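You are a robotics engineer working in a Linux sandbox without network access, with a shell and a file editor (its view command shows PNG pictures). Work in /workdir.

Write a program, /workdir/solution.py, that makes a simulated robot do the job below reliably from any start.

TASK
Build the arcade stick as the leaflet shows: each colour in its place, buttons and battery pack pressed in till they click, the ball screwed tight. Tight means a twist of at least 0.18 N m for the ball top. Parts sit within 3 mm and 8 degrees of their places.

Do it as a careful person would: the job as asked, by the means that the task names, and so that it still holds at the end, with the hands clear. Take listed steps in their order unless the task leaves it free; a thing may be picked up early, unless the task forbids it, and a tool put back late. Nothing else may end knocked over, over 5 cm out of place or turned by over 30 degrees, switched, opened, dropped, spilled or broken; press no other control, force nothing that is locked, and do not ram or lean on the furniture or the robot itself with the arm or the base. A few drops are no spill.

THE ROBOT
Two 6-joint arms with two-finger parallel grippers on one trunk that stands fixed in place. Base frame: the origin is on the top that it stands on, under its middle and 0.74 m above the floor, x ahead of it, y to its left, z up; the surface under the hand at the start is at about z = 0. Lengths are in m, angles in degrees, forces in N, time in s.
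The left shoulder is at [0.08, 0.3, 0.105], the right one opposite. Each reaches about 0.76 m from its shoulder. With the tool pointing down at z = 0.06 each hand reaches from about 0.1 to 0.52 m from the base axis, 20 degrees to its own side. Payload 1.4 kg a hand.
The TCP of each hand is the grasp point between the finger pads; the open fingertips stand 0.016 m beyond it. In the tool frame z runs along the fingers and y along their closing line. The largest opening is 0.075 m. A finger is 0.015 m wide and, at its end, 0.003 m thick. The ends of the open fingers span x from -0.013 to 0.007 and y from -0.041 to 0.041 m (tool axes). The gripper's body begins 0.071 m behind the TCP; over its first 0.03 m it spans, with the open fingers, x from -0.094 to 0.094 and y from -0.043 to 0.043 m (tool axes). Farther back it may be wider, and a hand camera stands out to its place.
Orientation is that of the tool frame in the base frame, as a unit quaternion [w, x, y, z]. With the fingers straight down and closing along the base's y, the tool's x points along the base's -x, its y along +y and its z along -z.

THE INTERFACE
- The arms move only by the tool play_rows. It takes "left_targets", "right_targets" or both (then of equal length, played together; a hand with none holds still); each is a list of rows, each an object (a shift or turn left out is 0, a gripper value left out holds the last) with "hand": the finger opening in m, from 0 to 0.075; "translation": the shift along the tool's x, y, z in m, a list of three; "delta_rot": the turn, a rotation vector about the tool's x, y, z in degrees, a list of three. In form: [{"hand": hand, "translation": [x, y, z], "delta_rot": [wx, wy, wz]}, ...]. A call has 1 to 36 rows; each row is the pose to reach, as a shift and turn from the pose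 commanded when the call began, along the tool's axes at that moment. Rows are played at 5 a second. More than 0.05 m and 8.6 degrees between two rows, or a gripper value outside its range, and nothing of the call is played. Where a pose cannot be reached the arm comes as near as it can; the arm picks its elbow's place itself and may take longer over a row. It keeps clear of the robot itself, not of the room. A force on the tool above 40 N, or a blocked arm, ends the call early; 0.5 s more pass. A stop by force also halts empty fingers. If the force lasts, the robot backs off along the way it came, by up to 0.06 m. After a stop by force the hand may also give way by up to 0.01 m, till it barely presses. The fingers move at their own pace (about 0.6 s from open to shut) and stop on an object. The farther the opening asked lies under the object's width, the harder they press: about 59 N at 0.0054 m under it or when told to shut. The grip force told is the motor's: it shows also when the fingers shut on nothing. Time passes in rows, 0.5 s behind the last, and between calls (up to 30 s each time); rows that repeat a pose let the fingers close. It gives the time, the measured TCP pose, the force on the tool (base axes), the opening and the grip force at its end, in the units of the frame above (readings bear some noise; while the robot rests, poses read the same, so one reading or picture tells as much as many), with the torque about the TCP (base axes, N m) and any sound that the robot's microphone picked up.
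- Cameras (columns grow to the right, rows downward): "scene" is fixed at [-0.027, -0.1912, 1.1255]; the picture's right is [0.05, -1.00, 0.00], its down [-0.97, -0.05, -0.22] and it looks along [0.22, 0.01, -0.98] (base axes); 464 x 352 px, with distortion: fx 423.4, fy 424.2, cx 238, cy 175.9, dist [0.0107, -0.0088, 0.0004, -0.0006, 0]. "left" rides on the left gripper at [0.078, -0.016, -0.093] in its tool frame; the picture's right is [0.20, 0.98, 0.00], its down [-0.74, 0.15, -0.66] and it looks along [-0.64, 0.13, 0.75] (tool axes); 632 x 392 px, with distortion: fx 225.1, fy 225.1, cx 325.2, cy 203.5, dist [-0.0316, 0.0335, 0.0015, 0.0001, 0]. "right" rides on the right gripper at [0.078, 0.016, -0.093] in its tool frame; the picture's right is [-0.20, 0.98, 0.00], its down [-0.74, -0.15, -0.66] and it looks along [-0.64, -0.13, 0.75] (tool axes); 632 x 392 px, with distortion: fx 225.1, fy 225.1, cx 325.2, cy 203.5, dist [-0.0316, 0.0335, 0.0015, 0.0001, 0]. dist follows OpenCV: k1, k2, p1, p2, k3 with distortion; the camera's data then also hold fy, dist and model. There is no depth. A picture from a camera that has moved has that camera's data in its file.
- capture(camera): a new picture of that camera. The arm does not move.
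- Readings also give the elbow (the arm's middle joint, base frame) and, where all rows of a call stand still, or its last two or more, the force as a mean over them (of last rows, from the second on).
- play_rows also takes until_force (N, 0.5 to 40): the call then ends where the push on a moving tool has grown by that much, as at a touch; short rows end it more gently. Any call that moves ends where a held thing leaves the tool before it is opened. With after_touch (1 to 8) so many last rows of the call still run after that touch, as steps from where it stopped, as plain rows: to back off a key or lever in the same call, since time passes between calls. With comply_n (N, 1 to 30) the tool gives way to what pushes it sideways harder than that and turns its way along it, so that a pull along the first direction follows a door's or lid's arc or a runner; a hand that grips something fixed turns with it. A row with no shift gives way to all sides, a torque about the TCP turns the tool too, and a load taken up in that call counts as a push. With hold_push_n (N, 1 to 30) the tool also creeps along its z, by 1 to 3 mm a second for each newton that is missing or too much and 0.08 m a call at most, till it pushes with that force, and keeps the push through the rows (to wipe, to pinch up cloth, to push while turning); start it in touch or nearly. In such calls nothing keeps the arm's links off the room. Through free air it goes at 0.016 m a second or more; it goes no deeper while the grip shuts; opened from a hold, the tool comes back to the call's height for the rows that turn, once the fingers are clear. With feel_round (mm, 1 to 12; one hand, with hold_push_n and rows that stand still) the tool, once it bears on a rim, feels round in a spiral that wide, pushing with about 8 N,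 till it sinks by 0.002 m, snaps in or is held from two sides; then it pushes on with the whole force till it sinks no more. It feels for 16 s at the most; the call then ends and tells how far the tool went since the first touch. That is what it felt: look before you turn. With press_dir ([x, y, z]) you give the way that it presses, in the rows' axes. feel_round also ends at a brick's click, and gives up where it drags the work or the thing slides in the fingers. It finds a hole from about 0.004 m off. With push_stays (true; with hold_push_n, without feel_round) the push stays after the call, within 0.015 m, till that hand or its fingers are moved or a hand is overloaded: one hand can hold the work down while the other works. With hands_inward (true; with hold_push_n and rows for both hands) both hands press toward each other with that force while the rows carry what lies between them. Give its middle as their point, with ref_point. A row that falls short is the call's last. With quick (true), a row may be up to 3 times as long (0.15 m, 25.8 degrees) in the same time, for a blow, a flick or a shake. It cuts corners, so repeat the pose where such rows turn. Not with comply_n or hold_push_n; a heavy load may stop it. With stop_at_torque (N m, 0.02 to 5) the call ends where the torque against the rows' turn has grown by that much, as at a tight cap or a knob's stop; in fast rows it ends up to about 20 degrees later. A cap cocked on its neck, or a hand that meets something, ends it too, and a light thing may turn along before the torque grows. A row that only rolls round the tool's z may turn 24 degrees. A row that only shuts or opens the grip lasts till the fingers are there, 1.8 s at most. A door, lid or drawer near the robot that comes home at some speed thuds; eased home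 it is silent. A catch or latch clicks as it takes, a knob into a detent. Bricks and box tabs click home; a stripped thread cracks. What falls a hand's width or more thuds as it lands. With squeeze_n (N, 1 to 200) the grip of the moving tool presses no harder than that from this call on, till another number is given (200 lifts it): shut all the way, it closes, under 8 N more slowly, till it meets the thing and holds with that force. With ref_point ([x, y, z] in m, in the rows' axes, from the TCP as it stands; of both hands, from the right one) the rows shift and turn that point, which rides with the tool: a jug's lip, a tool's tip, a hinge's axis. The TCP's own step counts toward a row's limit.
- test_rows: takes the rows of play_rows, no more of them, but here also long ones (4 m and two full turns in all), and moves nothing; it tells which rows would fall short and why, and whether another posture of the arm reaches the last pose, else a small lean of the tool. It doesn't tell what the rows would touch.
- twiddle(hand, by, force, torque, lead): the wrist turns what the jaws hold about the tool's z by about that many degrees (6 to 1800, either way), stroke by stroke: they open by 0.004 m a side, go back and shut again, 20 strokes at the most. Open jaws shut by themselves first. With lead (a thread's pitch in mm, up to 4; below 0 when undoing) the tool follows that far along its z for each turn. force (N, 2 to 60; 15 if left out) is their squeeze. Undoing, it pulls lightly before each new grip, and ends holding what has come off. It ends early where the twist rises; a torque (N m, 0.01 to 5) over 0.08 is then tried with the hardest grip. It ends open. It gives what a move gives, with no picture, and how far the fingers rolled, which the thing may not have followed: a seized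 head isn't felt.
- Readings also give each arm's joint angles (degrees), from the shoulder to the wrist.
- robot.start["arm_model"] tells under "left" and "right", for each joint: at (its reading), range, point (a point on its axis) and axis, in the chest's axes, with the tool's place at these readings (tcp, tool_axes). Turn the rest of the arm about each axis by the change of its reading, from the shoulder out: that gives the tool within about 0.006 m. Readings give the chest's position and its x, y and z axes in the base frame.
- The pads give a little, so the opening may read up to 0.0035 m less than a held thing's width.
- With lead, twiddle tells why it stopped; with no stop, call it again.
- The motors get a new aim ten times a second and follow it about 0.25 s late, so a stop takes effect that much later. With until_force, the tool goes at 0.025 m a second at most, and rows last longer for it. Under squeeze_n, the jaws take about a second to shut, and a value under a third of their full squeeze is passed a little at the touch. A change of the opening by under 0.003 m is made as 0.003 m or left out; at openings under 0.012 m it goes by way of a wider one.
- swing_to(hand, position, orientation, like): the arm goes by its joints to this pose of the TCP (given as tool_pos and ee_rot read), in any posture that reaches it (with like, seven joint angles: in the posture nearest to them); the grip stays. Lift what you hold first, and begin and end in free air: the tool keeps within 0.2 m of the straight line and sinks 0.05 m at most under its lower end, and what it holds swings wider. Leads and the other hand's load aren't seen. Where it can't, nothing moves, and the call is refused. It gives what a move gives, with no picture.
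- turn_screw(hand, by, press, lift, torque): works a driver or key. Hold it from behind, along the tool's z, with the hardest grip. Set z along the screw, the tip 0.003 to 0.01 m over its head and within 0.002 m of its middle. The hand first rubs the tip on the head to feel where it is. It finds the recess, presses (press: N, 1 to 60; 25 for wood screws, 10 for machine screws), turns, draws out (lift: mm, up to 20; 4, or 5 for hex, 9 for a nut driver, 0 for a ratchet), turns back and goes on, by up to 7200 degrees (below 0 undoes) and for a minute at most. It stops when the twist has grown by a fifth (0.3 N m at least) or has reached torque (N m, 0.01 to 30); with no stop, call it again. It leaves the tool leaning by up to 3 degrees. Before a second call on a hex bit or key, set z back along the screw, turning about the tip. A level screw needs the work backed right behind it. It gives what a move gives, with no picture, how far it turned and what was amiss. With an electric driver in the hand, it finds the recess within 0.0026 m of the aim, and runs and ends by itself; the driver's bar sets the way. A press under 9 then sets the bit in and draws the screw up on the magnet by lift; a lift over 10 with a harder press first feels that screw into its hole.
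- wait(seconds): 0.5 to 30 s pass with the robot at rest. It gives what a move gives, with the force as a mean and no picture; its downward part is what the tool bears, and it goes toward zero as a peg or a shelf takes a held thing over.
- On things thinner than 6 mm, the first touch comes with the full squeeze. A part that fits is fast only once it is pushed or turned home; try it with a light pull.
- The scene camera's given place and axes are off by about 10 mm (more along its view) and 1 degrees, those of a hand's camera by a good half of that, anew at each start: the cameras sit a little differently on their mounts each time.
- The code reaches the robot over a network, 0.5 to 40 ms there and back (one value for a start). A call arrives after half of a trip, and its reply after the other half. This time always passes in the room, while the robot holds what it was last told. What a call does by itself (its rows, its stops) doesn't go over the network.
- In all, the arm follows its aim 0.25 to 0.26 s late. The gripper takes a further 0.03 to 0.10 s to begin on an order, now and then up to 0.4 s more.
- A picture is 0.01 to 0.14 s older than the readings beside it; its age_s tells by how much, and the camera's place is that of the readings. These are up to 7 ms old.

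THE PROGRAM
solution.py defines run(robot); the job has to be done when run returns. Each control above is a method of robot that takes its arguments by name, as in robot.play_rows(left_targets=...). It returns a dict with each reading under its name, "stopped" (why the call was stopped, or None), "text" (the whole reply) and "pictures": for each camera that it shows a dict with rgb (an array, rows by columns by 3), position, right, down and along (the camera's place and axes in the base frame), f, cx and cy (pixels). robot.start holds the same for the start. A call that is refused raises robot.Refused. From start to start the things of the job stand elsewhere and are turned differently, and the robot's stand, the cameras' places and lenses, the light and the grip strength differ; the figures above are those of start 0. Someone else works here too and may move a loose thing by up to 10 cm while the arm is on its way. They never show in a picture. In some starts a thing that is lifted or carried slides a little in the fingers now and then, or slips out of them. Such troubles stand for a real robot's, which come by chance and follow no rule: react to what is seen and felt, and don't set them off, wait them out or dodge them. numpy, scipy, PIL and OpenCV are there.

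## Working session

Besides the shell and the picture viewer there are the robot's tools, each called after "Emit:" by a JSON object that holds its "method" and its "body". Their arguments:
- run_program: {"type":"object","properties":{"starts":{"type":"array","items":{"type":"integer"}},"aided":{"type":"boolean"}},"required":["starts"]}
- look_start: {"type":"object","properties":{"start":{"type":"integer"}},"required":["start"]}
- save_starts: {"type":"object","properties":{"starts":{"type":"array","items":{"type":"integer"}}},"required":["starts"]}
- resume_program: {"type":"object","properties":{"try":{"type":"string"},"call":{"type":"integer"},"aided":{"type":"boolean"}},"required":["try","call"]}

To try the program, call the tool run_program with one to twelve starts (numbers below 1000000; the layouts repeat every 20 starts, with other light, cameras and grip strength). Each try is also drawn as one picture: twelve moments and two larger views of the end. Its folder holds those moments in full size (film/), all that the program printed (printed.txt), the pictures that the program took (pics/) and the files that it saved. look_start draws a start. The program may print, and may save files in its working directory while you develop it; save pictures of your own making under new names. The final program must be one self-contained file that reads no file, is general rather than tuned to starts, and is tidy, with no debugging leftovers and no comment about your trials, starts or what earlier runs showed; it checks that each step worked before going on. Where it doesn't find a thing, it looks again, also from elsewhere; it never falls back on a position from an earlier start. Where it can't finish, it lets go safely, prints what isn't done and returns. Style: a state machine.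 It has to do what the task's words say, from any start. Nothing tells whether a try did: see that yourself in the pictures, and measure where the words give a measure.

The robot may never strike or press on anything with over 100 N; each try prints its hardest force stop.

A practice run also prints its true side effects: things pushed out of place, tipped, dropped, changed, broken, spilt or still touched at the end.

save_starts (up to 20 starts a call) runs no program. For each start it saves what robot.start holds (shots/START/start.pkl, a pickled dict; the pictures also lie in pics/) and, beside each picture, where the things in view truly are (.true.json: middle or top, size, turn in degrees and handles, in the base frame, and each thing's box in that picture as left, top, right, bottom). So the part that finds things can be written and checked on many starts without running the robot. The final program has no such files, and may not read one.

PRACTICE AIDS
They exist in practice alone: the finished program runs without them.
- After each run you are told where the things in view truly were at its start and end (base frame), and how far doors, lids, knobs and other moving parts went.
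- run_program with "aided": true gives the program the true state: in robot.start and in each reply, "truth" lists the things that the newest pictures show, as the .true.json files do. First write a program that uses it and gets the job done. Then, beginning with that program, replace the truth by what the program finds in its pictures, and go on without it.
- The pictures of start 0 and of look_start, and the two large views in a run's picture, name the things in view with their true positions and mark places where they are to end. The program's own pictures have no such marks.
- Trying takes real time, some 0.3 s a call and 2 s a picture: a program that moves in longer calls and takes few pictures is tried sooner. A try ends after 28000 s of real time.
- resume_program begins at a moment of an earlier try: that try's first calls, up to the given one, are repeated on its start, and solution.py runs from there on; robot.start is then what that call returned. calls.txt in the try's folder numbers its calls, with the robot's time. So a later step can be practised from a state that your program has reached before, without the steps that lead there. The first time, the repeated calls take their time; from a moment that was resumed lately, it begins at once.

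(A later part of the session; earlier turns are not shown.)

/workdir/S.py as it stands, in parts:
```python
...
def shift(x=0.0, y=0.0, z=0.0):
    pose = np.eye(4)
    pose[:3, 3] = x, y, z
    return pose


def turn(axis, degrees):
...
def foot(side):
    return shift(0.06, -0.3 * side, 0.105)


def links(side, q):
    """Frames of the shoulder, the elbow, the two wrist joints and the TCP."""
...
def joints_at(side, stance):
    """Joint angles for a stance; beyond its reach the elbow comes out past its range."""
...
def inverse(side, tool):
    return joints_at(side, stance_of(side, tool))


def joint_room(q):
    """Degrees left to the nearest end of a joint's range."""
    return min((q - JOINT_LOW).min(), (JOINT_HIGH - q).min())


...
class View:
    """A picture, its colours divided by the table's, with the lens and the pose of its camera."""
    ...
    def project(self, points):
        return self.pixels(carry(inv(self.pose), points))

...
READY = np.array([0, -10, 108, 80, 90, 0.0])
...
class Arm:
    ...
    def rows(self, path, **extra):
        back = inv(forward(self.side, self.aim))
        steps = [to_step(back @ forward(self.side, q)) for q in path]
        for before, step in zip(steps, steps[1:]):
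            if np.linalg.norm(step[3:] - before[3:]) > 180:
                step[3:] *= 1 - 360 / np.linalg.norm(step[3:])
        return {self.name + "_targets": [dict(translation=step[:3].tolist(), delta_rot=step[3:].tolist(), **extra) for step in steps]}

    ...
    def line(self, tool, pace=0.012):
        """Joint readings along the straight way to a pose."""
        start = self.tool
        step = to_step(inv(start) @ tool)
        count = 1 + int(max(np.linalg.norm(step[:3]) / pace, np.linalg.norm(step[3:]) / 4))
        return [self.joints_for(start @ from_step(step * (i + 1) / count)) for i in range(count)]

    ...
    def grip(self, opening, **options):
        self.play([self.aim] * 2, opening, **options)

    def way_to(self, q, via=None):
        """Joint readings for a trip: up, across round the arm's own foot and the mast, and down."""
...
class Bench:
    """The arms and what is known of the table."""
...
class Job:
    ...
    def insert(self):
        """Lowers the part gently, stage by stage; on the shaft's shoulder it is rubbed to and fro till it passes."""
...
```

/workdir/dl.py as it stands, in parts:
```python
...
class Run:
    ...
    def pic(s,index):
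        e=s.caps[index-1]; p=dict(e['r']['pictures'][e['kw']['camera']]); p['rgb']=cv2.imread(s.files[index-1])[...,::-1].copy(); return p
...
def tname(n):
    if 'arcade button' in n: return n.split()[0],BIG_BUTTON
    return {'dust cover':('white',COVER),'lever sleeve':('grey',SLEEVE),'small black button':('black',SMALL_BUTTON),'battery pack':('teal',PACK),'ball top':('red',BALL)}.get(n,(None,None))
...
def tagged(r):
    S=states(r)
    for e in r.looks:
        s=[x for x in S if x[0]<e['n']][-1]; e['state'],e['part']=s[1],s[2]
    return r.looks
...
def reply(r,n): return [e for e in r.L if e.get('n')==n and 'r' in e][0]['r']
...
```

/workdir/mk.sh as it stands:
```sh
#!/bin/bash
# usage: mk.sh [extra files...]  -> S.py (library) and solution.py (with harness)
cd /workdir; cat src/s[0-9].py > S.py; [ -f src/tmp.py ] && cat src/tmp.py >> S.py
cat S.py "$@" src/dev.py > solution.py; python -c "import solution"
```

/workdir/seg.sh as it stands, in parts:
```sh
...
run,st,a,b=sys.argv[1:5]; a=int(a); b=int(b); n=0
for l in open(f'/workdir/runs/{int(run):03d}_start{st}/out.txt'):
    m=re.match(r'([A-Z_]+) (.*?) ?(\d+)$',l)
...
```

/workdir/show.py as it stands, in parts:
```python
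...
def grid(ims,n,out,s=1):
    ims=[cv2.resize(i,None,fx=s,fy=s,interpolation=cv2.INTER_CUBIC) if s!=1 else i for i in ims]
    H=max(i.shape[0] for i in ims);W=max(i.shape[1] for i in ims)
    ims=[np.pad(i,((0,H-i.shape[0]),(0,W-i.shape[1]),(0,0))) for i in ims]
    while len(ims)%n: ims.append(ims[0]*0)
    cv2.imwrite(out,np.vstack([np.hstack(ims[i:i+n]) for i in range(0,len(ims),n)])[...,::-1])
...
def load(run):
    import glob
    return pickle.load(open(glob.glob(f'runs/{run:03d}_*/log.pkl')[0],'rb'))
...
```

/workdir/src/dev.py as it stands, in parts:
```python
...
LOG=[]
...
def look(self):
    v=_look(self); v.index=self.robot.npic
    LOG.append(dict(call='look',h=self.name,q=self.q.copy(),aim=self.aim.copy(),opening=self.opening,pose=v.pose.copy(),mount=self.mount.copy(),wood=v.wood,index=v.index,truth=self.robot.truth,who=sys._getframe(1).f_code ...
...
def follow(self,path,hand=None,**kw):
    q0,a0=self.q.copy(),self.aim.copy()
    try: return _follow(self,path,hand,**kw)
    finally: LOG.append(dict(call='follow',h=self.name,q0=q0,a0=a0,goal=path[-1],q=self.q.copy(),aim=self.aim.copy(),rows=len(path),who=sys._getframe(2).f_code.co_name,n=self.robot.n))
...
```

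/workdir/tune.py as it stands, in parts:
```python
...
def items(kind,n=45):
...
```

```bash
cd /workdir && python - <<'E'
from dl import *
r=Run(15,42)
k=0
for e in r.L:
    if e['call']=='follow' and e['h']=='left' and e['n']<2856: print(e['n'],e['who'],e['rows'],'err',e['q']-e['goal'],'lead',e['aim']-e['q'], 'q',e['q'].round())
E
python - <<'E'
import sys; sys.path.insert(0,'/workdir')
import os; os.chdir('/workdir')
from dl import *
r=Run(15,42)
for e in r.L:
    if e.get('n') in (2852,2853,2856,2857,2858,2859) and 'r' in e: print(e['n'],e['call'],e['r']['text'][:700].replace('\n',' / '))
E
```

```text
1 run 12 err [-0.1   0.48 -0.06  0.2  -0.34  0.02] lead [-0.08 -1.08  0.56  0.28  0.66 -0.3 ] q [ -0. -10. 108.  80.  90.   0.]
2 prepare 8 err [ 1.04 -1.2   0.65  0.07  1.21  0.59] lead [-0.86  0.12 -0.11 -0.55 -0.55 -0.87] q [  1. -46. 109.  77.  91.   1.]
23 call_up 8 err [ 0.17 -0.22  0.65 -0.27  0.23 -0.4 ] lead [-0.35  0.82 -1.15  0.75 -0.57 -0.21] q [  0. -10. 109.  80.  90.  -0.]
26 visit 38 err [-0.11 -0.02  0.03 -0.08 -0.94  0.35] lead [ 0.29  0.62 -0.53  0.56  0.38 -0.05] q [75. 34. 56. 84. 89. 70.]
30 visit 42 err [-0.11  0.11  0.38 -0.46  0.01 -0.12] lead [-0.07 -0.71  0.12 -0.02 -0.33 -0.18] q [  74.   35.   54.   84.   88. -105.]
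33 visit 27 err [-0.15  0.05  0.4  -0.11  0.15 -0.15] lead [-0.03 -0.65  0.1  -0.37  0.18  0.45] q [59. 35. 54. 84. 88. -0.]
36 visit 21 err [ 0.01  0.29 -0.33  0.31 -0.09  0.06] lead [ 0.17 -0.89  0.83 -0.79 -0.23 -0.36] q [ 73.  20.  76.  80.  88. -70.]
39 park 19 err [-0.11 -0.07  0.69 -0.11  0.23  0.01] lead [-0.07  0.68 -0.19 -0.37  0.09  0.29] q [ -0. -10. 109.  80.  90.   0.]
40 park 8 err [ 0.71 -0.22 -1.12  0.48  0.29  0.73] lead [-0.55 -0.38  0.62 -0.85 -0.63 -0.43] q [  1. -45. 107.  77.  90.   1.]
43 call_up 8 err [-0.13  0.67 -0.81 -0.22 -0.37 -0.4 ] lead [-0.05 -0.07  0.31 -0.63 -0.26  0.1 ] q [ -0. -19.  49.  40.  90.  -0.]
61 overview 8 err [-1.98 -0.54  0.25 -0.04 -1.16 -1.18] lead [ 2.16 -0.06  0.25  0.52  1.5   1.48] q [ -2. -46. 108.  77.  89.  -1.]
63 call_up 8 err [ 1.45  0.22 -0.2   0.76  1.85  0.43] lead [-1.    0.38 -0.3  -1.24 -1.    0.32] q [  1. -20.  50.  41.  92.   0.]
276 call_up 8 err [-0.08 -0.67  0.33  0.5   0.11 -0.43] lead [-0.1   1.05  0.17 -0.02 -0.45  0.13] q [ -0. -11. 108.  81.  90.  -0.]
280 approach 25 err [ 0.38  0.08  0.14 -0.25 -0.09  0.1 ] lead [-0.2   0.52  0.36 -0.23 -0.36 -0.4 ] q [ 45.  -9. 125.  37.  68. -40.]
282 straddle 2 err [ 0.36  0.07 -0.1   0.06  0.17  0.42] lead [-0.18  0.46  0.47 -0.29  0.17 -0.12] q [ 46.  -8. 129.  32.  68. -39.]
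284 settle 1 err [ 0.55  0.21  0.11 -0.23  0.35  0.63] lead [-0.73 -0.81  0.35  0.71 -0.69 -0.93] q [ 46.  -9. 130.  32.  68. -39.]
285 settle 1 err [ 0.07  0.06 -0.26  0.54  0.17 -0.19] lead [-0.52 -0.88 -0.24  0.17 -0.86 -0.56] q [ 45.  -9. 129.  33.  68. -40.]
286 touch 12 err [-0.61 -0.64 -0.57  1.61 -0.71 -0.15] lead [ 0.16  1.24  1.07 -2.09 -0.14  0.45] q [ 44.  -6. 136.  22.  67. -40.]
287 settle 2 err [ 0.21  0.19  0.52 -0.18 -0.    0.29] lead [-0.03  0.49 -1.02  0.66  0.34  0.01] q [ 46.  -5. 134.  24.  68. -39.]
288 settle 1 err [-0.09 -0.35  0.08  0.25 -0.03 -0.14] lead [-0.09 -0.25 -1.1   0.41  0.37 -0.16] q [ 46.  -6. 134.  24.  68. -39.]
290 settle 1 err [ 0.03 -0.34  0.18 -0.41 -0.08 -0.08] lead [ 0.15  0.94 -1.28 -0.07  0.45  0.38] q [ 46.  -5. 133.  24.  68. -39.]
292 take 4 err [-0.2   0.02 -0.7   0.6  -0.08 -0.08] lead [ 0.25 -0.62 -0.4  -0.12  0.2   0.2 ] q [ 46.  -8. 125.  35.  69. -39.]
295 bring 23 err [ 0.12  0.48  0.65  0.03 -0.24  0.02] lead [ 0.13 -1.08 -0.15 -0.51  0.44  0.18] q [ 80.  43.  46.  63. 106.  34.]
297 align 3 err [ 0.08  0.28 -0.54  0.71  0.08 -0.29] lead [ 0.05 -1.35  1.04 -1.22  0.33  0.47] q [ 81.  40.  60.  51. 107.  34.]
299 settle 1 err [ 0.06 -0.2   0.41 -0.25  0.05  0.18] lead [ 0.07 -1.15  0.63 -0.95 -0.39  0.29] q [ 81.  39.  61.  50. 107.  35.]
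300 insert 7 err [ 0.03 -0.22  0.43 -0.34  0.1  -0.03] lead [ 0.09  0.82  0.2  -0.61 -0.47 -0.25] q [ 80.  39.  64.  47. 107.  35.]
302 let_go 3 err [ 0.01 -0.16  1.31 -0.76 -0.18  0.  ] lead [ 0.09  0.98 -1.81  1.24 -0.26 -0.14] q [ 80.  40.  59.  52. 106.  35.]
305 settle 1 err [-0.02  0.13  1.16 -0.64  0.25 -0.06] lead [ 0.11 -0.73 -0.66  0.16  0.09  0.36] q [ 81.  39.  61.  50. 107.  35.]
306 settle 1 err [ 0.06  0.14  0.43  0.04 -0.02  0.08] lead [ 0.03 -0.87 -0.93  0.44 -0.32  0.27] q [ 81.  39.  61.  51. 107.  35.]
307 settle 1 err [ 0.07 -0.09  0.31 -0.05  0.02  0.09] lead [ 0.02 -0.77 -1.24  0.53 -0.36  0.27] q [ 81.  39.  60.  51. 107.  35.]
308 touch 6 err [ 0.01 -0.5  -0.99  1.3  -0.04  0.21] lead [ 0.08 -0.29  1.49 -1.78 -0.3   0.14] q [ 81.  39.  63.  49. 107.  35.]
310 press 2 err [ 0.   -0.03 -0.12 -0.    0.03 -0.03] lead [ 0.06  0.63 -0.38  0.48  0.    0.09] q [ 81.  39.  58.  53. 107.  35.]
312 park 24 err [-0.12  0.32  0.05 -0.33  0.22 -0.35] lead [-0.06  0.29  0.45 -0.15 -0.56  0.05] q [ -0. -10. 108.  80.  90.  -0.]
313 park 8 err [ 0.94 -0.3  -0.27  0.43 -0.23  0.78] lead [-0.77 -0.3   0.77 -0.91 -0.33 -0.48] q [  1. -45. 108.  77.  90.   1.]
314 call_up 8 err [ 2.51  0.59 -0.56  0.15  2.98 -1.12] lead [-2.69  0.01  0.06 -1.07 -2.64  0.82] q [  3. -19.  49.  40.  93.  -1.]
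2849 call_up 8 err [ 1.1  -0.44  1.2   0.33  0.14  1.67] lead [-1.55  1.04 -0.7   0.15 -0.48 -1.37] q [  1. -10. 109.  80.  90.   2.]
2853 approach 18 err [ 1.14 -0.05  1.54 -0.52 -0.51  1.06] lead [-0.96  0.65 -1.04  0.04  0.03 -1.36] q [40. 25. 87. 65. 88.  1.]
2855 straddle 3 err [ 0.88  0.22  1.01 -0.32 -0.38  0.44] lead [-1.06  0.43 -0.51 -0.16  0.72 -1.19] q [40. 26. 94. 57. 88.  0.]
2852 test_rows every row is in reach
2853 play_rows time_s: 781.7 / left_tool_pos: [0.3252, 0.0705, 0.0689] / left_ee_rot: [0.022, 0.334, 0.942, -0.03] / left_ft_force: [1.2, -0.5, 0.6] / left_mean force: [1.39, -0.89, 1.05] / left_wrist_torque: [0.08, 0.04, -0.01] / left_opening: 0.0497 / left_finger_force: 0.1 / left_joint angles: [39.7, 24.6, 0.0, 86.9, 65.1, 87.7, 0.7] / left_elbow: [0.16, 0.2172, 0.3449] / right_tool_pos: [0.3036, -0.303, 0.6353] / right_ee_rot: [0.818, 0.001, 0.575, -0.007] / right_ft_force: [0.6, 0.4, -2.7] / right_mean force: [-0.23, 0.73, -2.56] / right_wrist_torque: [0.04, 0.0, -0.01] / right_opening: 0.0 / right_finger_force: 0.1 / right_joint angles: [-0.6, -19.8, 0.0, 50.3, 39.7, 90.0, -0.4] / right_elbow: [-0.0098, -0.2991, 0.3531] / left joints all
2856 capture taken
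2857 play_rows time_s: 784.5 / left_tool_pos: [0.326, 0.0751, 0.0313] / left_ee_rot: [0.024, 0.336, 0.941, -0.027] / left_ft_force: [-1.5, 0.6, -0.9] / left_wrist_torque: [-0.01, 0.0, 0.03] / left_opening: 0.0497 / left_finger_force: 0.0 / left_joint angles: [39.2, 25.8, 0.0, 93.9, 56.8, 88.0, 0.1] / left_elbow: [0.1639, 0.215, 0.3431] / right_tool_pos: [0.3035, -0.3029, 0.6354] / right_ee_rot: [0.819, 0.001, 0.574, -0.007] / right_ft_force: [-0.8, -0.2, -2.3] / right_wrist_torque: [0.01, 0.05, -0.01] / right_opening: 0.0 / right_finger_force: 0.0 / right_joint angles: [-0.6, -19.8, 0.0, 50.2, 39.7, 90.1, -0.4] / right_elbow: [-0.0098, -0.2991, 0.3531] / left joints allow a turn about the tool's z of: [120.0, -120.0] / chest position: [-0.00
2858 play_rows time_s: 785.5 / left_tool_pos: [0.3278, 0.0743, 0.0331] / left_ee_rot: [0.028, 0.336, 0.941, -0.026] / left_ft_force: [-1.1, -0.5, -1.4] / left_wrist_torque: [-0.04, 0.03, -0.01] / left_opening: 0.0497 / left_finger_force: 0.1 / left_joint angles: [39.3, 25.6, 0.0, 93.5, 56.8, 88.2, 0.1] / left_elbow: [0.1639, 0.215, 0.3431] / right_tool_pos: [0.3035, -0.303, 0.6355] / right_ee_rot: [0.819, 0.001, 0.574, -0.007] / right_ft_force: [0.1, 0.6, -2.1] / right_wrist_torque: [-0.01, 0.06, -0.01] / right_opening: 0.0 / right_finger_force: 0.2 / right_joint angles: [-0.6, -19.8, 0.0, 50.2, 39.7, 90.0, -0.4] / right_elbow: [-0.0098, -0.2991, 0.3531] / left joints allow a turn about the tool's z of: [120.0, -120.0] / chest position: [-0.
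2859 play_rows time_s: 786.4 / left_tool_pos: [0.3283, 0.0725, 0.0356] / left_ee_rot: [0.03, 0.335, 0.941, -0.031] / left_ft_force: [1.0, -2.3, 0.3] / left_wrist_torque: [0.02, 0.0, -0.03] / left_opening: 0.0497 / left_finger_force: 0.1 / left_joint angles: [39.2, 25.4, 0.0, 93.2, 56.9, 87.8, 0.1] / left_elbow: [0.1631, 0.216, 0.3428] / right_tool_pos: [0.3035, -0.303, 0.6355] / right_ee_rot: [0.819, 0.001, 0.574, -0.007] / right_ft_force: [-1.2, 1.5, -2.0] / right_wrist_torque: [0.03, 0.0, 0.01] / right_opening: 0.0 / right_finger_force: 0.1 / right_joint angles: [-0.6, -19.8, 0.0, 50.2, 39.7, 90.0, -0.4] / right_elbow: [-0.0098, -0.2991, 0.3531] / left joints allow a turn about the tool's z of: [120.0, -120.0] / chest position: [-0.0002, 0
```

```bash
cd /workdir && python - <<'E'
from dl import *
import collections
for st in (42,51,43,53):
    r=Run(15,st)
    T=[e for e in r.L if e['call']=='test_rows' and 'fall short' in e['r']['text']]
    print(st,len(T)); 
    if st==42:
        for e in T[:2]+T[40:41]: print(e['r']['text'][:900]); print({k:v for k,v in e['r'].items() if k!='text'})
    for e in r.L:
        if e['call']=='play_rows' and e['r']['stopped'] and 'blocked' in e['r']['stopped']:
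            h='right'; print('  ',e['n'],e['r']['stopped'][:60],e['r'][h+'_joint angles'],e['r'][h+'_tool_pos'],e['r'][h+'_ft_force'],e['r'][h+'_opening'])
    print(''.join(l for l in open(r.dir+'/out.txt') if l.startswith('cal') or ('plan' in l and 'tilt 0 ' not in l)))
E
```

```text
42 2383
right hand would fall short: row 7, 8, 9 (row 7: the arm would meet the robot's body; short by 0.007 m and 0.0 degrees; another posture of the arm reaches the last pose)
{'stopped': None, 'right hand would fall short': "row 7, 8, 9 (row 7: the arm would meet the robot's body; short by 0.007 m and 0.0 degrees; another posture of the arm reaches the last pose)", 'truth': [{'name': 'arcade stick case', 'centre': [0.224, -0.129, 0.044], 'size': [0.3, 0.18, 0.088], 'yaw': -92.0, 'tilt': 0, 'foot_top_z': [0.0, 0.088]}, {'name': 'dust cover', 'centre': [0.34, 0.085, 0.004], 'size': [0.036, 0.036, 0.008], 'yaw': -63.0, 'tilt': 0, 'foot_top_z': [0.0, 0.008]}, {'name': 'lever sleeve', 'centre': [0.31, 0.139, 0.011], 'size': [0.017, 0.017, 0.022], 'yaw': -61.0, 'tilt': 0, 'foot_top_z': [0.0, 0.022]}, {'name': 'red arcade button', 'centre': [0.229, -0.117, 0.046], 'size': [0.034, 0.034, 0.029], 'yaw': 18.0, 'tilt': 0, 'foot_top_z': [0.031, 0.06]}, {'name': 'yellow arcade button', 'centre': [0.237, -0.162, 0.046], 'size': [0.034, 0.034, 0.029], 'yaw': -64.0, 'tilt': 0, 'foot_top_z': [0.031, 0.06]}, {'name': 'green arcade button', 'centre': [0.236, -0.206, 0.046], 'size': [0.034, 0.034, 0.029], 'yaw': -22.0, 'tilt': 0, 'foot_top_z': [0.031, 0.06]}, {'name': 'blue arcade button', 'centre': [0.228, -0.249, 0.046], 'size': [0.034, 0.034, 0.029], 'yaw': 77.0, 'tilt': 0, 'foot_top_z': [0.031, 0.06]}, {'name': 'orange arcade button', 'centre': [0.183, -0.116, 0.046], 'size': [0.034, 0.034, 0.029], 'yaw':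 -114.0, 'tilt': 0, 'foot_top_z': [0.031, 0.06]}, {'name': 'white arcade button', 'centre': [0.191, -0.16, 0.046], 'size': [0.034, 0.034, 0.029], 'yaw': 121.0, 'tilt': 0, 'foot_top_z': [0.031, 0.06]}, {'name': 'purple arcade button', 'centre': [0.189, -0.204, 0.047], 'size': [0.034, 0.034, 0.029], 'yaw': -45.0, 'tilt': 0, 'foot_top_z': [0.032, 0.061]}, {'name': 'pink arcade button', 'centre': [0.128, -0.361, 0.014], 'size': [0.034, 0.034, 0.029], 'yaw': -95.0, 'tilt': 0, 'foot_top_z': [0.0, 0.029]}, {'name': 'small black button', 'centre': [0.393, -0.345, 0.014], 'size': [0.028, 0.028, 0.029], 'yaw': -69.0, 'tilt': 0, 'foot_top_z': [0.0, 0.029]}, {'name': 'small black button', 'centre': [0.313, -0.451, 0.014], 'size': [0.028, 0.028, 0.029], 'yaw': -83.0, 'tilt': 0, 'foot_top_z': [0.0, 0.029]}, {'name': 'battery pack', 'centre': [0.384, -0.421, 0.016], 'size': [0.062, 0.036, 0.032], 'yaw': -83.0, 'tilt': 0, 'foot_top_z': [0.0, 0.032]}, {'name': 'ball top', 'centre': [0.425, 0.126, 0.016], 'size': [0.035, 0.035, 0.031], 'yaw': -100.0, 'tilt': 0, 'foot_top_z': [0.0, 0.031]}, {'name': 'leaflet', 'centre': [0.555, -0.179, 0.133], 'size': [0.42, 0.193, 0.265], 'yaw': -98.0, 'tilt': 0, 'foot_top_z': [0.0, 0.265]}]}
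right hand would fall short: row 5, 7, 8, 9, 10 (row 5: the arm would meet the robot's body; short by 0.007 m and 0.0 degrees; another posture of the arm reaches the last pose)
{'stopped': None, 'right hand would fall short': "row 5, 7, 8, 9, 10 (row 5: the arm would meet the robot's body; short by 0.007 m and 0.0 degrees; another posture of the arm reaches the last pose)", 'truth': [{'name': 'arcade stick case', 'centre': [0.224, -0.129, 0.044], 'size': [0.3, 0.18, 0.088], 'yaw': -92.0, 'tilt': 0, 'foot_top_z': [0.0, 0.088]}, {'name': 'dust cover', 'centre': [0.34, 0.085, 0.004], 'size': [0.036, 0.036, 0.008], 'yaw': -63.0, 'tilt': 0, 'foot_top_z': [0.0, 0.008]}, {'name': 'lever sleeve', 'centre': [0.31, 0.139, 0.011], 'size': [0.017, 0.017, 0.022], 'yaw': -61.0, 'tilt': 0, 'foot_top_z': [0.0, 0.022]}, {'name': 'red arcade button', 'centre': [0.229, -0.117, 0.046], 'size': [0.034, 0.034, 0.029], 'yaw': 18.0, 'tilt': 0, 'foot_top_z': [0.031, 0.06]}, {'name': 'yellow arcade button', 'centre': [0.237, -0.162, 0.046], 'size': [0.034, 0.034, 0.029], 'yaw': -64.0, 'tilt': 0, 'foot_top_z': [0.031, 0.06]}, {'name': 'green arcade button', 'centre': [0.236, -0.206, 0.046], 'size': [0.034, 0.034, 0.029], 'yaw': -22.0, 'tilt': 0, 'foot_top_z': [0.031, 0.06]}, {'name': 'blue arcade button', 'centre': [0.228, -0.249, 0.046], 'size': [0.034, 0.034, 0.029], 'yaw': 77.0, 'tilt': 0, 'foot_top_z': [0.031, 0.06]}, {'name': 'orange arcade button', 'centre': [0.183, -0.116, 0.046], 'size': [0.034, 0.034, 0.029], 'yaw': -114.0, 'tilt': 0, 'foot_top_z': [0.031, 0.06]}, {'name': 'white arcade button', 'centre': [0.191, -0.16, 0.046], 'size': [0.034, 0.034, 0.029], 'yaw': 121.0, 'tilt': 0, 'foot_top_z': [0.031, 0.06]}, {'name': 'purple arcade button', 'centre': [0.189, -0.204, 0.047], 'size': [0.034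, 0.034, 0.029], 'yaw': -45.0, 'tilt': 0, 'foot_top_z': [0.032, 0.061]}, {'name': 'pink arcade button', 'centre': [0.128, -0.361, 0.014], 'size': [0.034, 0.034, 0.029], 'yaw': -95.0, 'tilt': 0, 'foot_top_z': [0.0, 0.029]}, {'name': 'small black button', 'centre': [0.393, -0.345, 0.014], 'size': [0.028, 0.028, 0.029], 'yaw': -69.0, 'tilt': 0, 'foot_top_z': [0.0, 0.029]}, {'name': 'small black button', 'centre': [0.313, -0.451, 0.014], 'size': [0.028, 0.028, 0.029], 'yaw': -83.0, 'tilt': 0, 'foot_top_z': [0.0, 0.029]}, {'name': 'battery pack', 'centre': [0.384, -0.421, 0.016], 'size': [0.062, 0.036, 0.032], 'yaw': -83.0, 'tilt': 0, 'foot_top_z': [0.0, 0.032]}, {'name': 'ball top', 'centre': [0.425, 0.126, 0.016], 'size': [0.035, 0.035, 0.031], 'yaw': -100.0, 'tilt': 0, 'foot_top_z': [0.0, 0.031]}, {'name': 'leaflet', 'centre': [0.555, -0.179, 0.133], 'size': [0.42, 0.193, 0.265], 'yaw': -98.0, 'tilt': 0, 'foot_top_z': [0.0, 0.265]}]}
right hand would fall short: row 5, 7, 8, 9, 10 (row 5: the arm would meet the robot's body; short by 0.004 m and 0.0 degrees; no clear posture reaches the last pose from here; it does with the tool turned by [1.0, 15.0, 0.0] degrees about the base axes)
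{'stopped': None, 'right hand would fall short': "row 5, 7, 8, 9, 10 (row 5: the arm would meet the robot's body; short by 0.004 m and 0.0 degrees; no clear posture reaches the last pose from here; it does with the tool turned by [1.0, 15.0, 0.0] degrees about the base axes)", 'truth': [{'name': 'arcade stick case', 'centre': [0.224, -0.129, 0.044], 'size': [0.3, 0.18, 0.088], 'yaw': -92.0, 'tilt': 0, 'foot_top_z': [0.0, 0.088]}, {'name': 'dust cover', 'centre': [0.34, 0.085, 0.004], 'size': [0.036, 0.036, 0.008], 'yaw': -63.0, 'tilt': 0, 'foot_top_z': [0.0, 0.008]}, {'name': 'lever sleeve', 'centre': [0.31, 0.139, 0.011], 'size': [0.017, 0.017, 0.022], 'yaw': -61.0, 'tilt': 0, 'foot_top_z': [0.0, 0.022]}, {'name': 'red arcade button', 'centre': [0.229, -0.117, 0.046], 'size': [0.034, 0.034, 0.029], 'yaw': 18.0, 'tilt': 0, 'foot_top_z': [0.031, 0.06]}, {'name': 'yellow arcade button', 'centre': [0.237, -0.162, 0.046], 'size': [0.034, 0.034, 0.029], 'yaw': -64.0, 'tilt': 0, 'foot_top_z': [0.031, 0.06]}, {'name': 'green arcade button', 'centre': [0.236, -0.206, 0.046], 'size': [0.034, 0.034, 0.029], 'yaw': -22.0, 'tilt': 0, 'foot_top_z': [0.031, 0.06]}, {'name': 'blue arcade button', 'centre': [0.228, -0.249, 0.046], 'size': [0.034, 0.034, 0.029], 'yaw': 77.0, 'tilt': 0, 'foot_top_z': [0.031, 0.06]}, {'name': 'orange arcade button', 'centre': [0.183, -0.116, 0.046], 'size': [0.034, 0.034, 0.029], 'yaw': -114.0, 'tilt': 0, 'foot_top_z': [0.031, 0.06]}, {'name': 'white arcade button', 'centre': [0.191, -0.16, 0.046], 'size': [0.034, 0.034, 0.029], 'yaw': 121.0, 'tilt': 0, 'foot_top_z': [0.031, 0.06]}, {'name': 'purple arcade button', 'centre': [0.189, -0.204, 0.047], 'size': [0.034, 0.034, 0.029], 'yaw': -45.0, 'tilt': 0, 'foot_top_z': [0.032, 0.061]}, {'name': 'pink arcade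 button', 'centre': [0.128, -0.361, 0.014], 'size': [0.034, 0.034, 0.029], 'yaw': -95.0, 'tilt': 0, 'foot_top_z': [0.0, 0.029]}, {'name': 'small black button', 'centre': [0.393, -0.345, 0.014], 'size': [0.028, 0.028, 0.029], 'yaw': -69.0, 'tilt': 0, 'foot_top_z': [0.0, 0.029]}, {'name': 'small black button', 'centre': [0.313, -0.451, 0.014], 'size': [0.028, 0.028, 0.029], 'yaw': -83.0, 'tilt': 0, 'foot_top_z': [0.0, 0.029]}, {'name': 'battery pack', 'centre': [0.384, -0.421, 0.016], 'size': [0.062, 0.036, 0.032], 'yaw': -83.0, 'tilt': 0, 'foot_top_z': [0.0, 0.032]}, {'name': 'ball top', 'centre': [0.425, 0.126, 0.016], 'size': [0.035, 0.035, 0.031], 'yaw': -100.0, 'tilt': 0, 'foot_top_z': [0.0, 0.031]}, {'name': 'leaflet', 'centre': [0.555, -0.179, 0.133], 'size': [0.42, 0.193, 0.265], 'yaw': -98.0, 'tilt': 0, 'foot_top_z': [0.0, 0.265]}]}
   390 stopped in row 13 (right hand): the arm was blocked (arm nea [-4.6, -22.9, 0.0, 130.8, 84.7, 100.7, -34.2] [0.1376, -0.3616, 0.1107] [0.0, 0.2, -0.6] 0.0479
   701 stopped in row 11 (right hand): the arm was blocked (forearm [-48.5, -14.4, 0.0, 112.0, 87.7, 84.6, 7.7] [0.1684, -0.3902, 0.1537] [0.9, 0.4, -0.9] 0.0479
cal left 4 [-20.28  -8.15  -1.72] [1.5  0.29 0.66 3.58 1.85 0.39]
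cal right 4 [-50.34  -2.93   0.4 ] [-1.22  0.11 -0.07 -0.49  0.84 -0.25]
  plan right True tilt 30 cost 1.3 yaw 60 [116.07 144.87]
  plan right True tilt 20 cost 5.8 yaw 80 [122.42 155.06]
  plan right True tilt 10 cost 21.4 yaw 90 [57.76  2.13]
  plan right True tilt 10 cost 4.1 yaw -0 [  56.75 -427.36]
  plan right True tilt 20 cost 0.6 yaw 80 [201.5  131.98]
  plan left True tilt 30 cost 0.5 yaw -90 [216.74  54.77]
  plan right True tilt 20 cost 30.6 yaw 30 [  73.91 -369.32]
  plan right True tilt 30 cost 69.2 yaw -70 [  73.91 -369.32]
  plan right True tilt 20 cost 0.7 yaw -84 [ 336.01 -438.48]

51 1549
   303 stopped in row 19 (right hand): the arm was blocked (arm nea [27.8, -27.6, 0.0, 133.2, 84.3, 103.9, -39.0] [0.1592, -0.3235, 0.111] [-0.4, 1.0, -1.5] 0.048
   387 stopped in row 24 (right hand): the arm was blocked (forearm [-23.5, -16.4, 0.0, 112.5, 88.5, 88.2, 4.1] [0.1846, -0.3448, 0.156] [0.4, 2.3, 0.4] 0.048
   875 stopped in row 33 (right hand): the arm was blocked (arm nea [15.1, -31.7, 0.0, 133.0, 82.5, 97.7, -43.4] [0.1568, -0.328, 0.1084] [-0.8, 0.6, -0.6] 0.048
   1143 stopped in row 32 (right hand): the arm was blocked (arm nea [15.1, -31.9, 0.0, 132.1, 83.0, 97.8, -43.4] [0.1578, -0.3281, 0.1123] [-0.2, -0.4, -1.0] 0.0484
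   1407 stopped in row 32 (right hand): the arm was blocked (arm nea [15.2, -32.0, 0.0, 132.6, 82.9, 97.7, -43.3] [0.1564, -0.3279, 0.1104] [-0.5, -0.2, -0.8] 0.0484
   1677 stopped in row 33 (right hand): the arm was blocked (arm nea [15.2, -31.7, 0.0, 133.7, 82.1, 97.8, -43.3] [0.1557, -0.3284, 0.1057] [-0.7, 0.5, 0.2] 0.0484
cal left 4 [ 9.38 -0.65 -1.19] [ 0.67 -0.14  0.05  3.85  2.8  -2.07]
cal right 4 [7.1  0.98 0.43] [ 0.19  0.19  0.5   2.46 -0.88 -0.99]
  plan right True tilt 20 cost 0.9 yaw 60 [198.56 185.89]
  plan right True tilt 20 cost 0.8 yaw 20 [198.48 193.89]
  plan right True tilt 10 cost 0.1 yaw 80 [138.32 168.83]
  plan right True tilt 10 cost 5.5 yaw 0 [136.82 171.89]
  plan right True tilt 20 cost 19.9 yaw 70 [ 149.84 -330.75]
  plan right True tilt 30 cost 118.5 yaw -40 [ 149.84 -330.75]
  plan right True tilt 10 cost 11.6 yaw 60 [ 151.01 -329.53]
  plan right True tilt 10 cost 19.6 yaw 60 [ 149.94 -329.62]
  plan right True tilt 10 cost 27.6 yaw 60 [ 149.96 -329.67]
  plan right True tilt 10 cost 35.5 yaw 60 [ 149.78 -329.48]
  plan right True tilt 10 cost 43.5 yaw 60 [ 150.09 -329.25]
  plan left True tilt 10 cost 0.5 yaw -70 [256.74 192.62]
  plan left True tilt 20 cost 0.1 yaw -90 [  94.19 -124.94]

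43 264
cal left 4 [ 9.85 -0.44 -0.08] [ 0.47  0.14  0.07 -1.03  1.88  1.77]
cal right 4 [4.48 1.31 0.62] [-0.56  0.15 -0.09 -1.62 -0.12  1.33]
  plan right True tilt 20 cost 43.6 yaw -40 [ 153.09 -298.57]

53 244
cal left 4 [-3.74  5.26  0.52] [-0.52  0.28  0.13  0.81 -0.17  1.72]
cal right 4 [17.66  4.23 -1.52] [ 0.04 -0.27  0.66  3.54 -0.78  1.79]
  plan right True tilt 10 cost 4.5 yaw -30 [ 59.35 151.07]
  plan left True tilt 20 cost 3.4 yaw -160 [ 59.26 150.71]
  plan right True tilt 30 cost 4.3 yaw -30 [ 61.08 150.06]
  plan left True tilt 20 cost 2.6 yaw -60 [ 58.03 151.27]
  plan right True tilt 30 cost 0.7 yaw 90 [203.14 256.86]
  plan right True tilt 30 cost 0.3 yaw 40 [216.78 200.49]
  plan left True tilt 30 cost 0.1 yaw -70 [ 166.7 -232.7]
  plan left True tilt 30 cost 3.7 yaw -50 [ 168.37 -239.96]
```

```bash
cd /workdir && python - <<'E'
from dl import *
import json
for st in range(20):
    S=pickle.load(open(f'shots/{st}/start.pkl','rb'))
    T={}
    for f in glob.glob(f'shots/{st}/pics/*.true.json'):
        d=json.load(open(f)); d=d if isinstance(d,list) else d.get('things',d)
        for t in d: T[(t['name'],tuple(np.round(t['centre'][:2],2)))]=t
    out=[]
    for t in T.values():
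        if tname(t['name'])[0]:
            d=min(np.hypot(t['centre'][0]-.06,t['centre'][1]-y) for y in(-.3,.3))
            if d<.17: out.append((t['name'][:8],t['centre'][:2],round(d,3)))
    c=[t for t in T.values() if 'case' in t['name']][0]
    print(st,len([t for t in T.values() if tname(t['name'])[0]]),c['centre'][:2],out)
E
```

```text
0 14 [0.211, -0.311] []
1 12 [0.255, -0.221] [('blue arc', [0.094, -0.144], np.float64(0.16))]
2 12 [0.282, -0.144] []
3 14 [0.258, -0.023] [('yellow a', [0.124, 0.21], np.float64(0.11)), ('orange a', [0.141, -0.298], np.float64(0.081)), ('white ar', [0.217, 0.247], np.float64(0.166)), ('pink arc', [0.094, -0.152], np.float64(0.152))]
4 14 [0.228, -0.334] []
5 14 [0.232, -0.313] []
6 14 [0.252, -0.027] [('blue arc', [0.193, 0.208], np.float64(0.162)), ('orange a', [0.188, -0.299], np.float64(0.128)), ('pink arc', [0.099, -0.162], np.float64(0.143))]
7 14 [0.263, -0.231] []
8 14 [0.226, -0.337] [('blue arc', [0.079, -0.163], np.float64(0.138))]
9 14 [0.21, -0.226] [('pink arc', [0.101, -0.441], np.float64(0.147))]
10 14 [0.263, -0.042] [('blue arc', [0.182, 0.209], np.float64(0.152)), ('orange a', [0.118, -0.171], np.float64(0.141)), ('pink arc', [0.177, -0.242], np.float64(0.131))]
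11 14 [0.256, -0.024] [('yellow a', [0.182, 0.238], np.float64(0.137)), ('orange a', [0.156, -0.331], np.float64(0.101))]
12 14 [0.261, -0.343] []
13 14 [0.298, -0.038] [('yellow a', [0.13, 0.17], np.float64(0.148)), ('blue arc', [0.066, 0.145], np.float64(0.155)), ('orange a', [0.173, -0.325], np.float64(0.116)), ('white ar', [0.212, 0.249], np.float64(0.16)), ('pink arc', [0.167, -0.237], np.float64(0.124))]
14 14 [0.229, -0.217] [('red arca', [0.133, -0.425], np.float64(0.145))]
15 14 [0.23, -0.236] [('orange a', [0.108, -0.45], np.float64(0.157))]
16 14 [0.289, -0.236] [('orange a', [0.06, -0.454], np.float64(0.154)), ('pink arc', [0.14, -0.419], np.float64(0.143))]
17 14 [0.227, -0.229] [('orange a', [0.124, -0.44], np.float64(0.154))]
18 14 [0.252, -0.212] [('orange a', [0.08, -0.451], np.float64(0.152)), ('pink arc', [0.169, -0.421], np.float64(0.163))]
19 12 [0.277, -0.325] [('yellow a', [0.08, -0.152], np.float64(0.149))]
```

```bash
cd /workdir && grep -h "play_rows\] .*blocked" runs/01[2-5]*/out.txt | cut -c1-230; head -24 runs/015_start42/out.txt | cut -c1-150; python - <<'E'
from dl import *
for st,ns in ((42,(390,701)),(51,(303,387,875))):
    r=Run(15,st)
    for e in r.L:
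        if e['call']=='follow' and e['n']-1 in ns: print(st,e['n'],e['who'],'q0',e['q0'].round(),'goal',e['goal'].round(),'q',e['q'].round(),e['rows'])
E
```

```text
   [390 play_rows] stops so far: 1 / stopped in row 13 (right hand): the arm was blocked (arm near the robot's body); the commanded pose is now the measured one
   [701 play_rows] the right forearm leant on something, up to 38 N / stops so far: 2 / stopped in row 11 (right hand): the arm was blocked (forearm on something outside); the commanded pose is now the measured one
   [303 play_rows] stops so far: 1 / stopped in row 19 (right hand): the arm was blocked (arm near the robot's body); the commanded pose is now the measured one
   [387 play_rows] the right forearm leant on something, up to 42 N / hardest press of base, trunk or arm so far: 40 N / stops so far: 2 / stopped in row 24 (right hand): the arm was blocked (forearm on something outside); the com
   [875 play_rows] hardest press of base, trunk or arm so far: 40 N / stops so far: 3 / stopped in row 33 (right hand): the arm was blocked (arm near the robot's body); the commanded pose is now the measured one
   [1143 play_rows] hardest press of base, trunk or arm so far: 40 N / stops so far: 4 / stopped in row 32 (right hand): the arm was blocked (arm near the robot's body); the commanded pose is now the measured one
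   [1407 play_rows] hardest press of base, trunk or arm so far: 40 N / stops so far: 5 / stopped in row 32 (right hand): the arm was blocked (arm near the robot's body); the commanded pose is now the measured one
   [1677 play_rows] hardest press of base, trunk or arm so far: 40 N / stops so far: 6 / stopped in row 33 (right hand): the arm was blocked (arm near the robot's body); the commanded pose is now the measured one
PREPARE  0
overview [ 238.29 -152.88] -95.0 288 0.79
overview [ 181.5  -137.45] -93.3 278 0.79
elbow room [0.06, np.float64(0.15500000000000003)]
CALIBRATE  21
overview [ 181.48 -137.48] -93.3 280 0.8
cal left 4 [-20.28  -8.15  -1.72] [1.5  0.29 0.66 3.58 1.85 0.39]
overview [ 181.51 -137.43] -93.3 291 0.79
cal right 4 [-50.34  -2.93   0.4 ] [-1.22  0.11 -0.07 -0.49  0.84 -0.25]
SURVEY  62
CHOOSE  67
THINK red button 67
  plan right True tilt 0 cost 0.6 yaw -70 [ 201.6  -347.24]
APPROACH  69
   locate [0.79 0.08 0.13] [131, 27, 29] [-3.48  0.5  -0.03]
STRADDLE  72
   locate [0.7  0.17 0.29] [114, 27, 48] [ 0.25  0.87 -0.04]
   table -0.3 push 9.2
TAKE  75
   locate [0.68 0.24 0.71] [111, 36, 116] [-0.16  0.91 -0.06]
   take [-0.04  0.34  0.9   0.11 -0.12 -0.22]
   opening 32.9
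BRING  83
   held [ 0.44 -0.04 -0.27 -0.06 -0.34 -0.  ] 83 0.81
42 391 approach q0 [ -0. -10. 108.  80.  90.   0.] goal [ -5. -20. 140.  77. 101. -34.] q [ -5. -23. 131.  85. 101. -34.] 14
42 702 approach q0 [-29. -16. 113.  83.  89.   1.] goal [-59.   1. 129.  80.  84.   9.] q [-48. -14. 112.  88.  85.   8.] 14
51 304 approach q0 [  15.    2.   98.   77.   91. -104.] goal [ 28. -25. 142.  75. 104. -39.] q [ 28. -28. 133.  84. 104. -39.] 20
51 388 recover q0 [-23. -16. 113.  89.  88.   4.] goal [-23. -18. 112.  84.  88.   4.] q [-23. -17. 112.  87.  88.   4.] 1
51 876 approach q0 [  0. -16. 113.  79.  91.  36.] goal [ 15. -32. 141.  74.  98. -43.] q [ 15. -32. 133.  82.  98. -43.] 34
```

View /workdir/runs/015_start51/film.png

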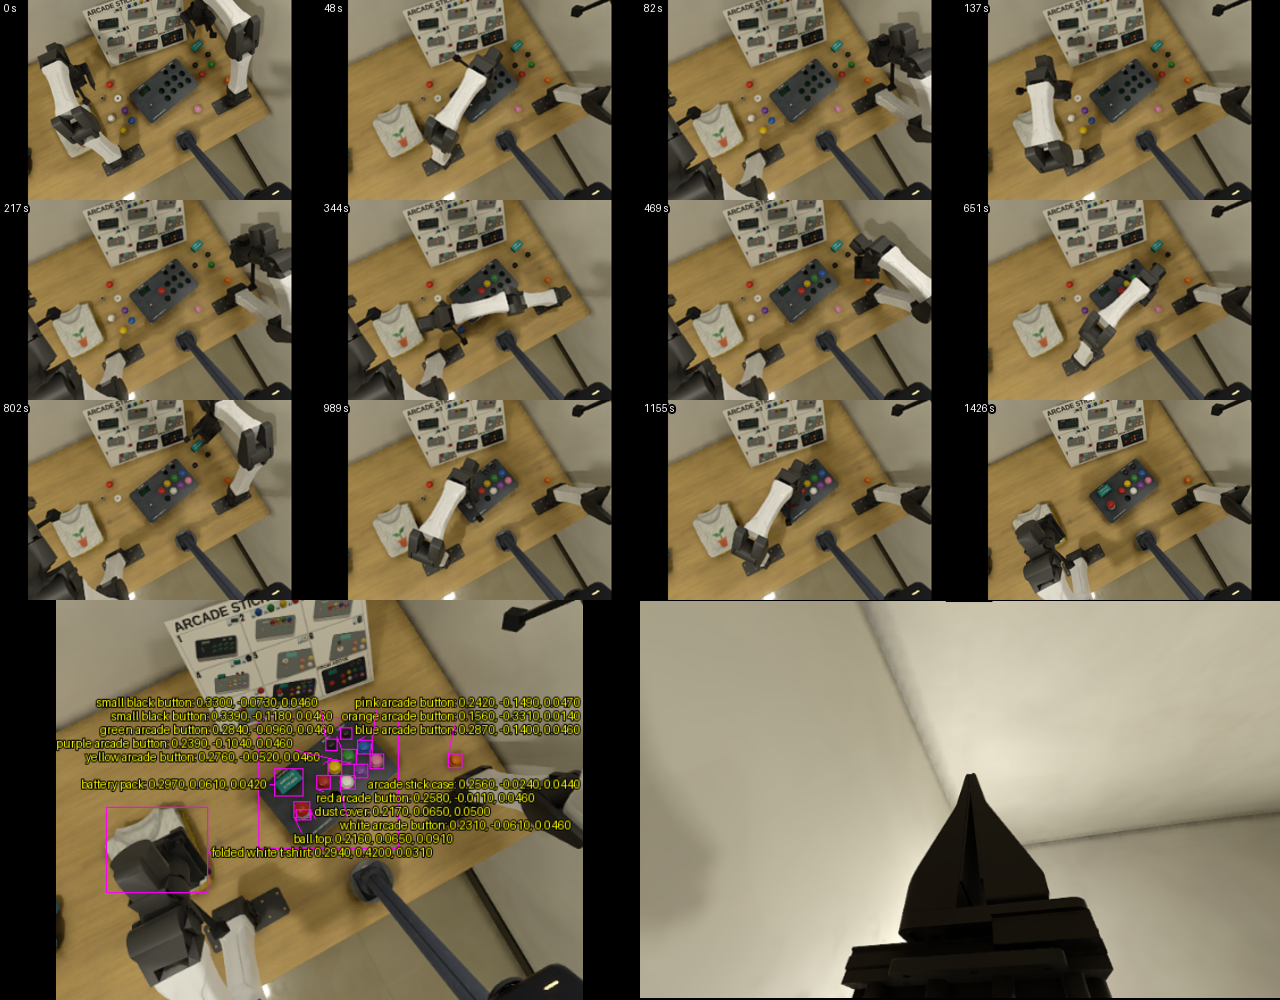

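```bash
cd /workdir && python - <<'E'
from dl import *
ims=[]
for st,n in ((51,387),(42,701)):
    r=Run(15,st)
    sc=[i+1 for i,e in enumerate(r.caps) if e['kw']['camera']=='scene'][0]
    p=r.pic(sc); v=View(p); im=p['rgb'].copy()
    e=reply(r,n); q=np.delete(e['right_joint angles'],2)
    F=links(1,q); pts=np.array([foot(1)[:3,3]]+[f[:3,3] for f in F]); print(pts)
    px=v.project(pts).round().astype(int)
    im=cv2.resize(im,None,fx=1.36,fy=1.36); px=(px*1.36).astype(int)
    for a,b in zip(px,px[1:]): cv2.line(im,tuple(a),tuple(b),(255,0,0),2)
    for y in (-.4,-.5,-.6):
        px=(v.project(np.array([[0,y,0],[.5,y,0]]))*1.36).astype(int); cv2.line(im,tuple(px[0]),tuple(px[1]),(0,255,255),1)
    ims.append(im[:392,:632] if im.shape[1]>=632 else np.pad(im,((0,0),(0,632-im.shape[1]),(0,0)))[60:452])
    tagged(r)
    E=[e for e in r.looks if e['h']=='right' and n-330<e['n']<n+10]
    print([(e['n'],e['q'].round()) for e in E if e['who']=='visit'])
grid(ims,2,'v/b.png')
E
```

```text
[[ 0.06 -0.3   0.1 ]
 [ 0.08 -0.31  0.1 ]
 [ 0.01 -0.28  0.36]
 [ 0.24 -0.38  0.39]
 [ 0.23 -0.38  0.32]
 [ 0.18 -0.35  0.16]]
[(209, array([ 75.,  35.,  54.,  84.,  91., 106.])), (274, array([  15.,    2.,   98.,   77.,   91., -104.]))]
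[[ 0.06 -0.3   0.1 ]
 [ 0.07 -0.31  0.1 ]
 [ 0.03 -0.27  0.36]
 [ 0.2  -0.45  0.39]
 [ 0.19 -0.45  0.31]
 [ 0.17 -0.39  0.15]]
[(596, array([-29., -16., 113.,  83.,  89.,   1.]))]
```

View /workdir/v/b.png

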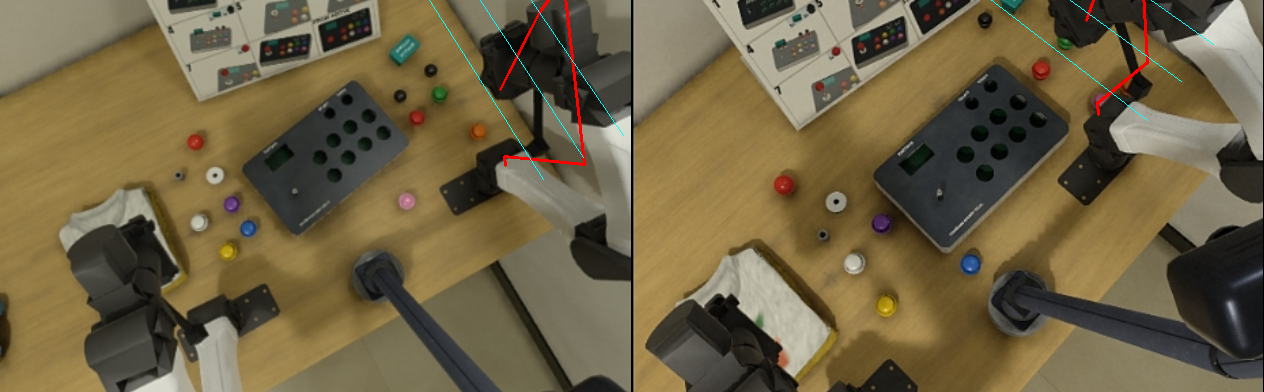

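```bash
cd /workdir && cat > src/x6.py <<'E'

def experiment(robot):
    import re
    bench=Bench(robot); L,R=bench.arms
    for arm in bench.arms: arm.follow(arm.way_to(READY))
    R.grip(.048); L.grip(.075)
    def goto(arm,q): arm.follow(list(np.linspace(arm.q,q,12)[1:]))
    for x,y,z,p in ((.16,.1,.27,112),(.36,.08,.27,112)):
        ql=joints_at(-1,np.array([x,y,z,p,0 if x<.2 else -38,0.])); print(ql); goto(L,ql)
        for q in (READY,READY+[0,0,0,0,0,90],READY+[0,0,0,0,0,-90]):
            goto(R,q); v=L.look(); LOG.append(dict(call='side',index=v.index,qr=R.q.copy(),pose=v.pose))
    goto(L,READY); goto(R,READY)
    rng=np.random.default_rng(0); n=0
    while n<900:
        pitch,lean,roll,z=rng.uniform(160,222),rng.uniform(-35,35),rng.uniform(-115,115),rng.choice([rng.uniform(.015,.04),rng.uniform(.04,.17)])
        Rm=turn('y',pitch)@turn('x',lean)@turn('z',roll); az=rng.uniform(-20,20)
        qs=[]
        for r in np.arange(.21,.04,-.005):
            tool=foot(1)@turn('z',az)@shift(r,0,z-.105)@Rm
            q=inverse(1,tool)
            if joint_room(q)<1 or (qs and np.abs(q-qs[-1]).max()>8): break
            qs.append(q)
        if len(qs)<8: continue
        n+=1
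        try: t=robot._r.test_rows(**R.rows(qs))['text']
        except Exception as e: print(e); continue
        LOG.append(dict(call='probe',qs=np.array(qs),text=t))
E
./mk.sh src/x6.py
```

```text
(no output)
```

Emit:
{"method": "run_program", "body": {"starts": [0], "aided": true}}

```text
start 0: the program ran to its end; ended at 72 s after 920 calls; force stops 0; side effects: none; picture: runs/016_start0/film.png
truly, at the start (base frame, m): arcade stick case middle [0.211, -0.311, 0.044], turned -89.0 degrees; dust cover middle [0.346, -0.24, 0.004], turned -60.0 degrees; lever sleeve middle [0.386, -0.121, 0.011], turned -85.0 degrees; red arcade button middle [0.266, -0.523, 0.014], turned -98.0 degrees; yellow arcade button middle [0.173, -0.068, 0.014], turned -67.0 degrees; green arcade button middle [0.268, -0.648, 0.014], turned -116.0 degrees; blue arcade button middle [0.171, -0.125, 0.014], turned -88.0 degrees; orange arcade button middle [0.135, -0.615, 0.014], turned -91.0 degrees; white arcade button middle [0.245, -0.069, 0.014], turned -91.0 degrees; purple arcade button middle [0.257, -0.121, 0.014], turned -98.0 degrees; pink arcade button middle [0.074, -0.482, 0.014], turned -112.0 degrees; small black button middle [0.269, -0.589, 0.014], turned -85.0 degrees; small black button middle [0.319, -0.572, 0.014], turned -72.0 degrees; battery pack middle [0.373, -0.557, 0.016], turned -94.0 degrees; ball top middle [0.385, -0.044, 0.016], turned -97.0 degrees; leaflet middle [0.541, -0.339, 0.133], turned -95.0 degrees
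truly, at the end (base frame, m): arcade stick case middle [0.211, -0.311, 0.044], turned -89.0 degrees; dust cover middle [0.346, -0.24, 0.004], turned -60.0 degrees; lever sleeve middle [0.386, -0.121, 0.011], turned -85.0 degrees; red arcade button middle [0.266, -0.523, 0.014], turned -98.0 degrees; yellow arcade button middle [0.173, -0.068, 0.014], turned -67.0 degrees; green arcade button middle [0.268, -0.648, 0.014], turned -116.0 degrees; blue arcade button middle [0.171, -0.125, 0.014], turned -88.0 degrees; orange arcade button middle [0.135, -0.615, 0.014], turned -91.0 degrees; white arcade button middle [0.245, -0.069, 0.014], turned -91.0 degrees; purple arcade button middle [0.257, -0.121, 0.014], turned -98.0 degrees; pink arcade button middle [0.074, -0.482, 0.014], turned -112.0 degrees; small black button middle [0.269, -0.589, 0.014], turned -85.0 degrees; small black button middle [0.319, -0.572, 0.014], turned -72.0 degrees; battery pack middle [0.373, -0.557, 0.016], turned -94.0 degrees; ball top middle [0.385, -0.044, 0.016], turned -97.0 degrees; folded white t-shirt middle [0.294, 0.12, 0.031], turned -89.0 degrees
[ 36.25   8.82 110.62  -7.44 128.    -0.  ]
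END calls 20 pics 6 real 264 sim 57.3
```

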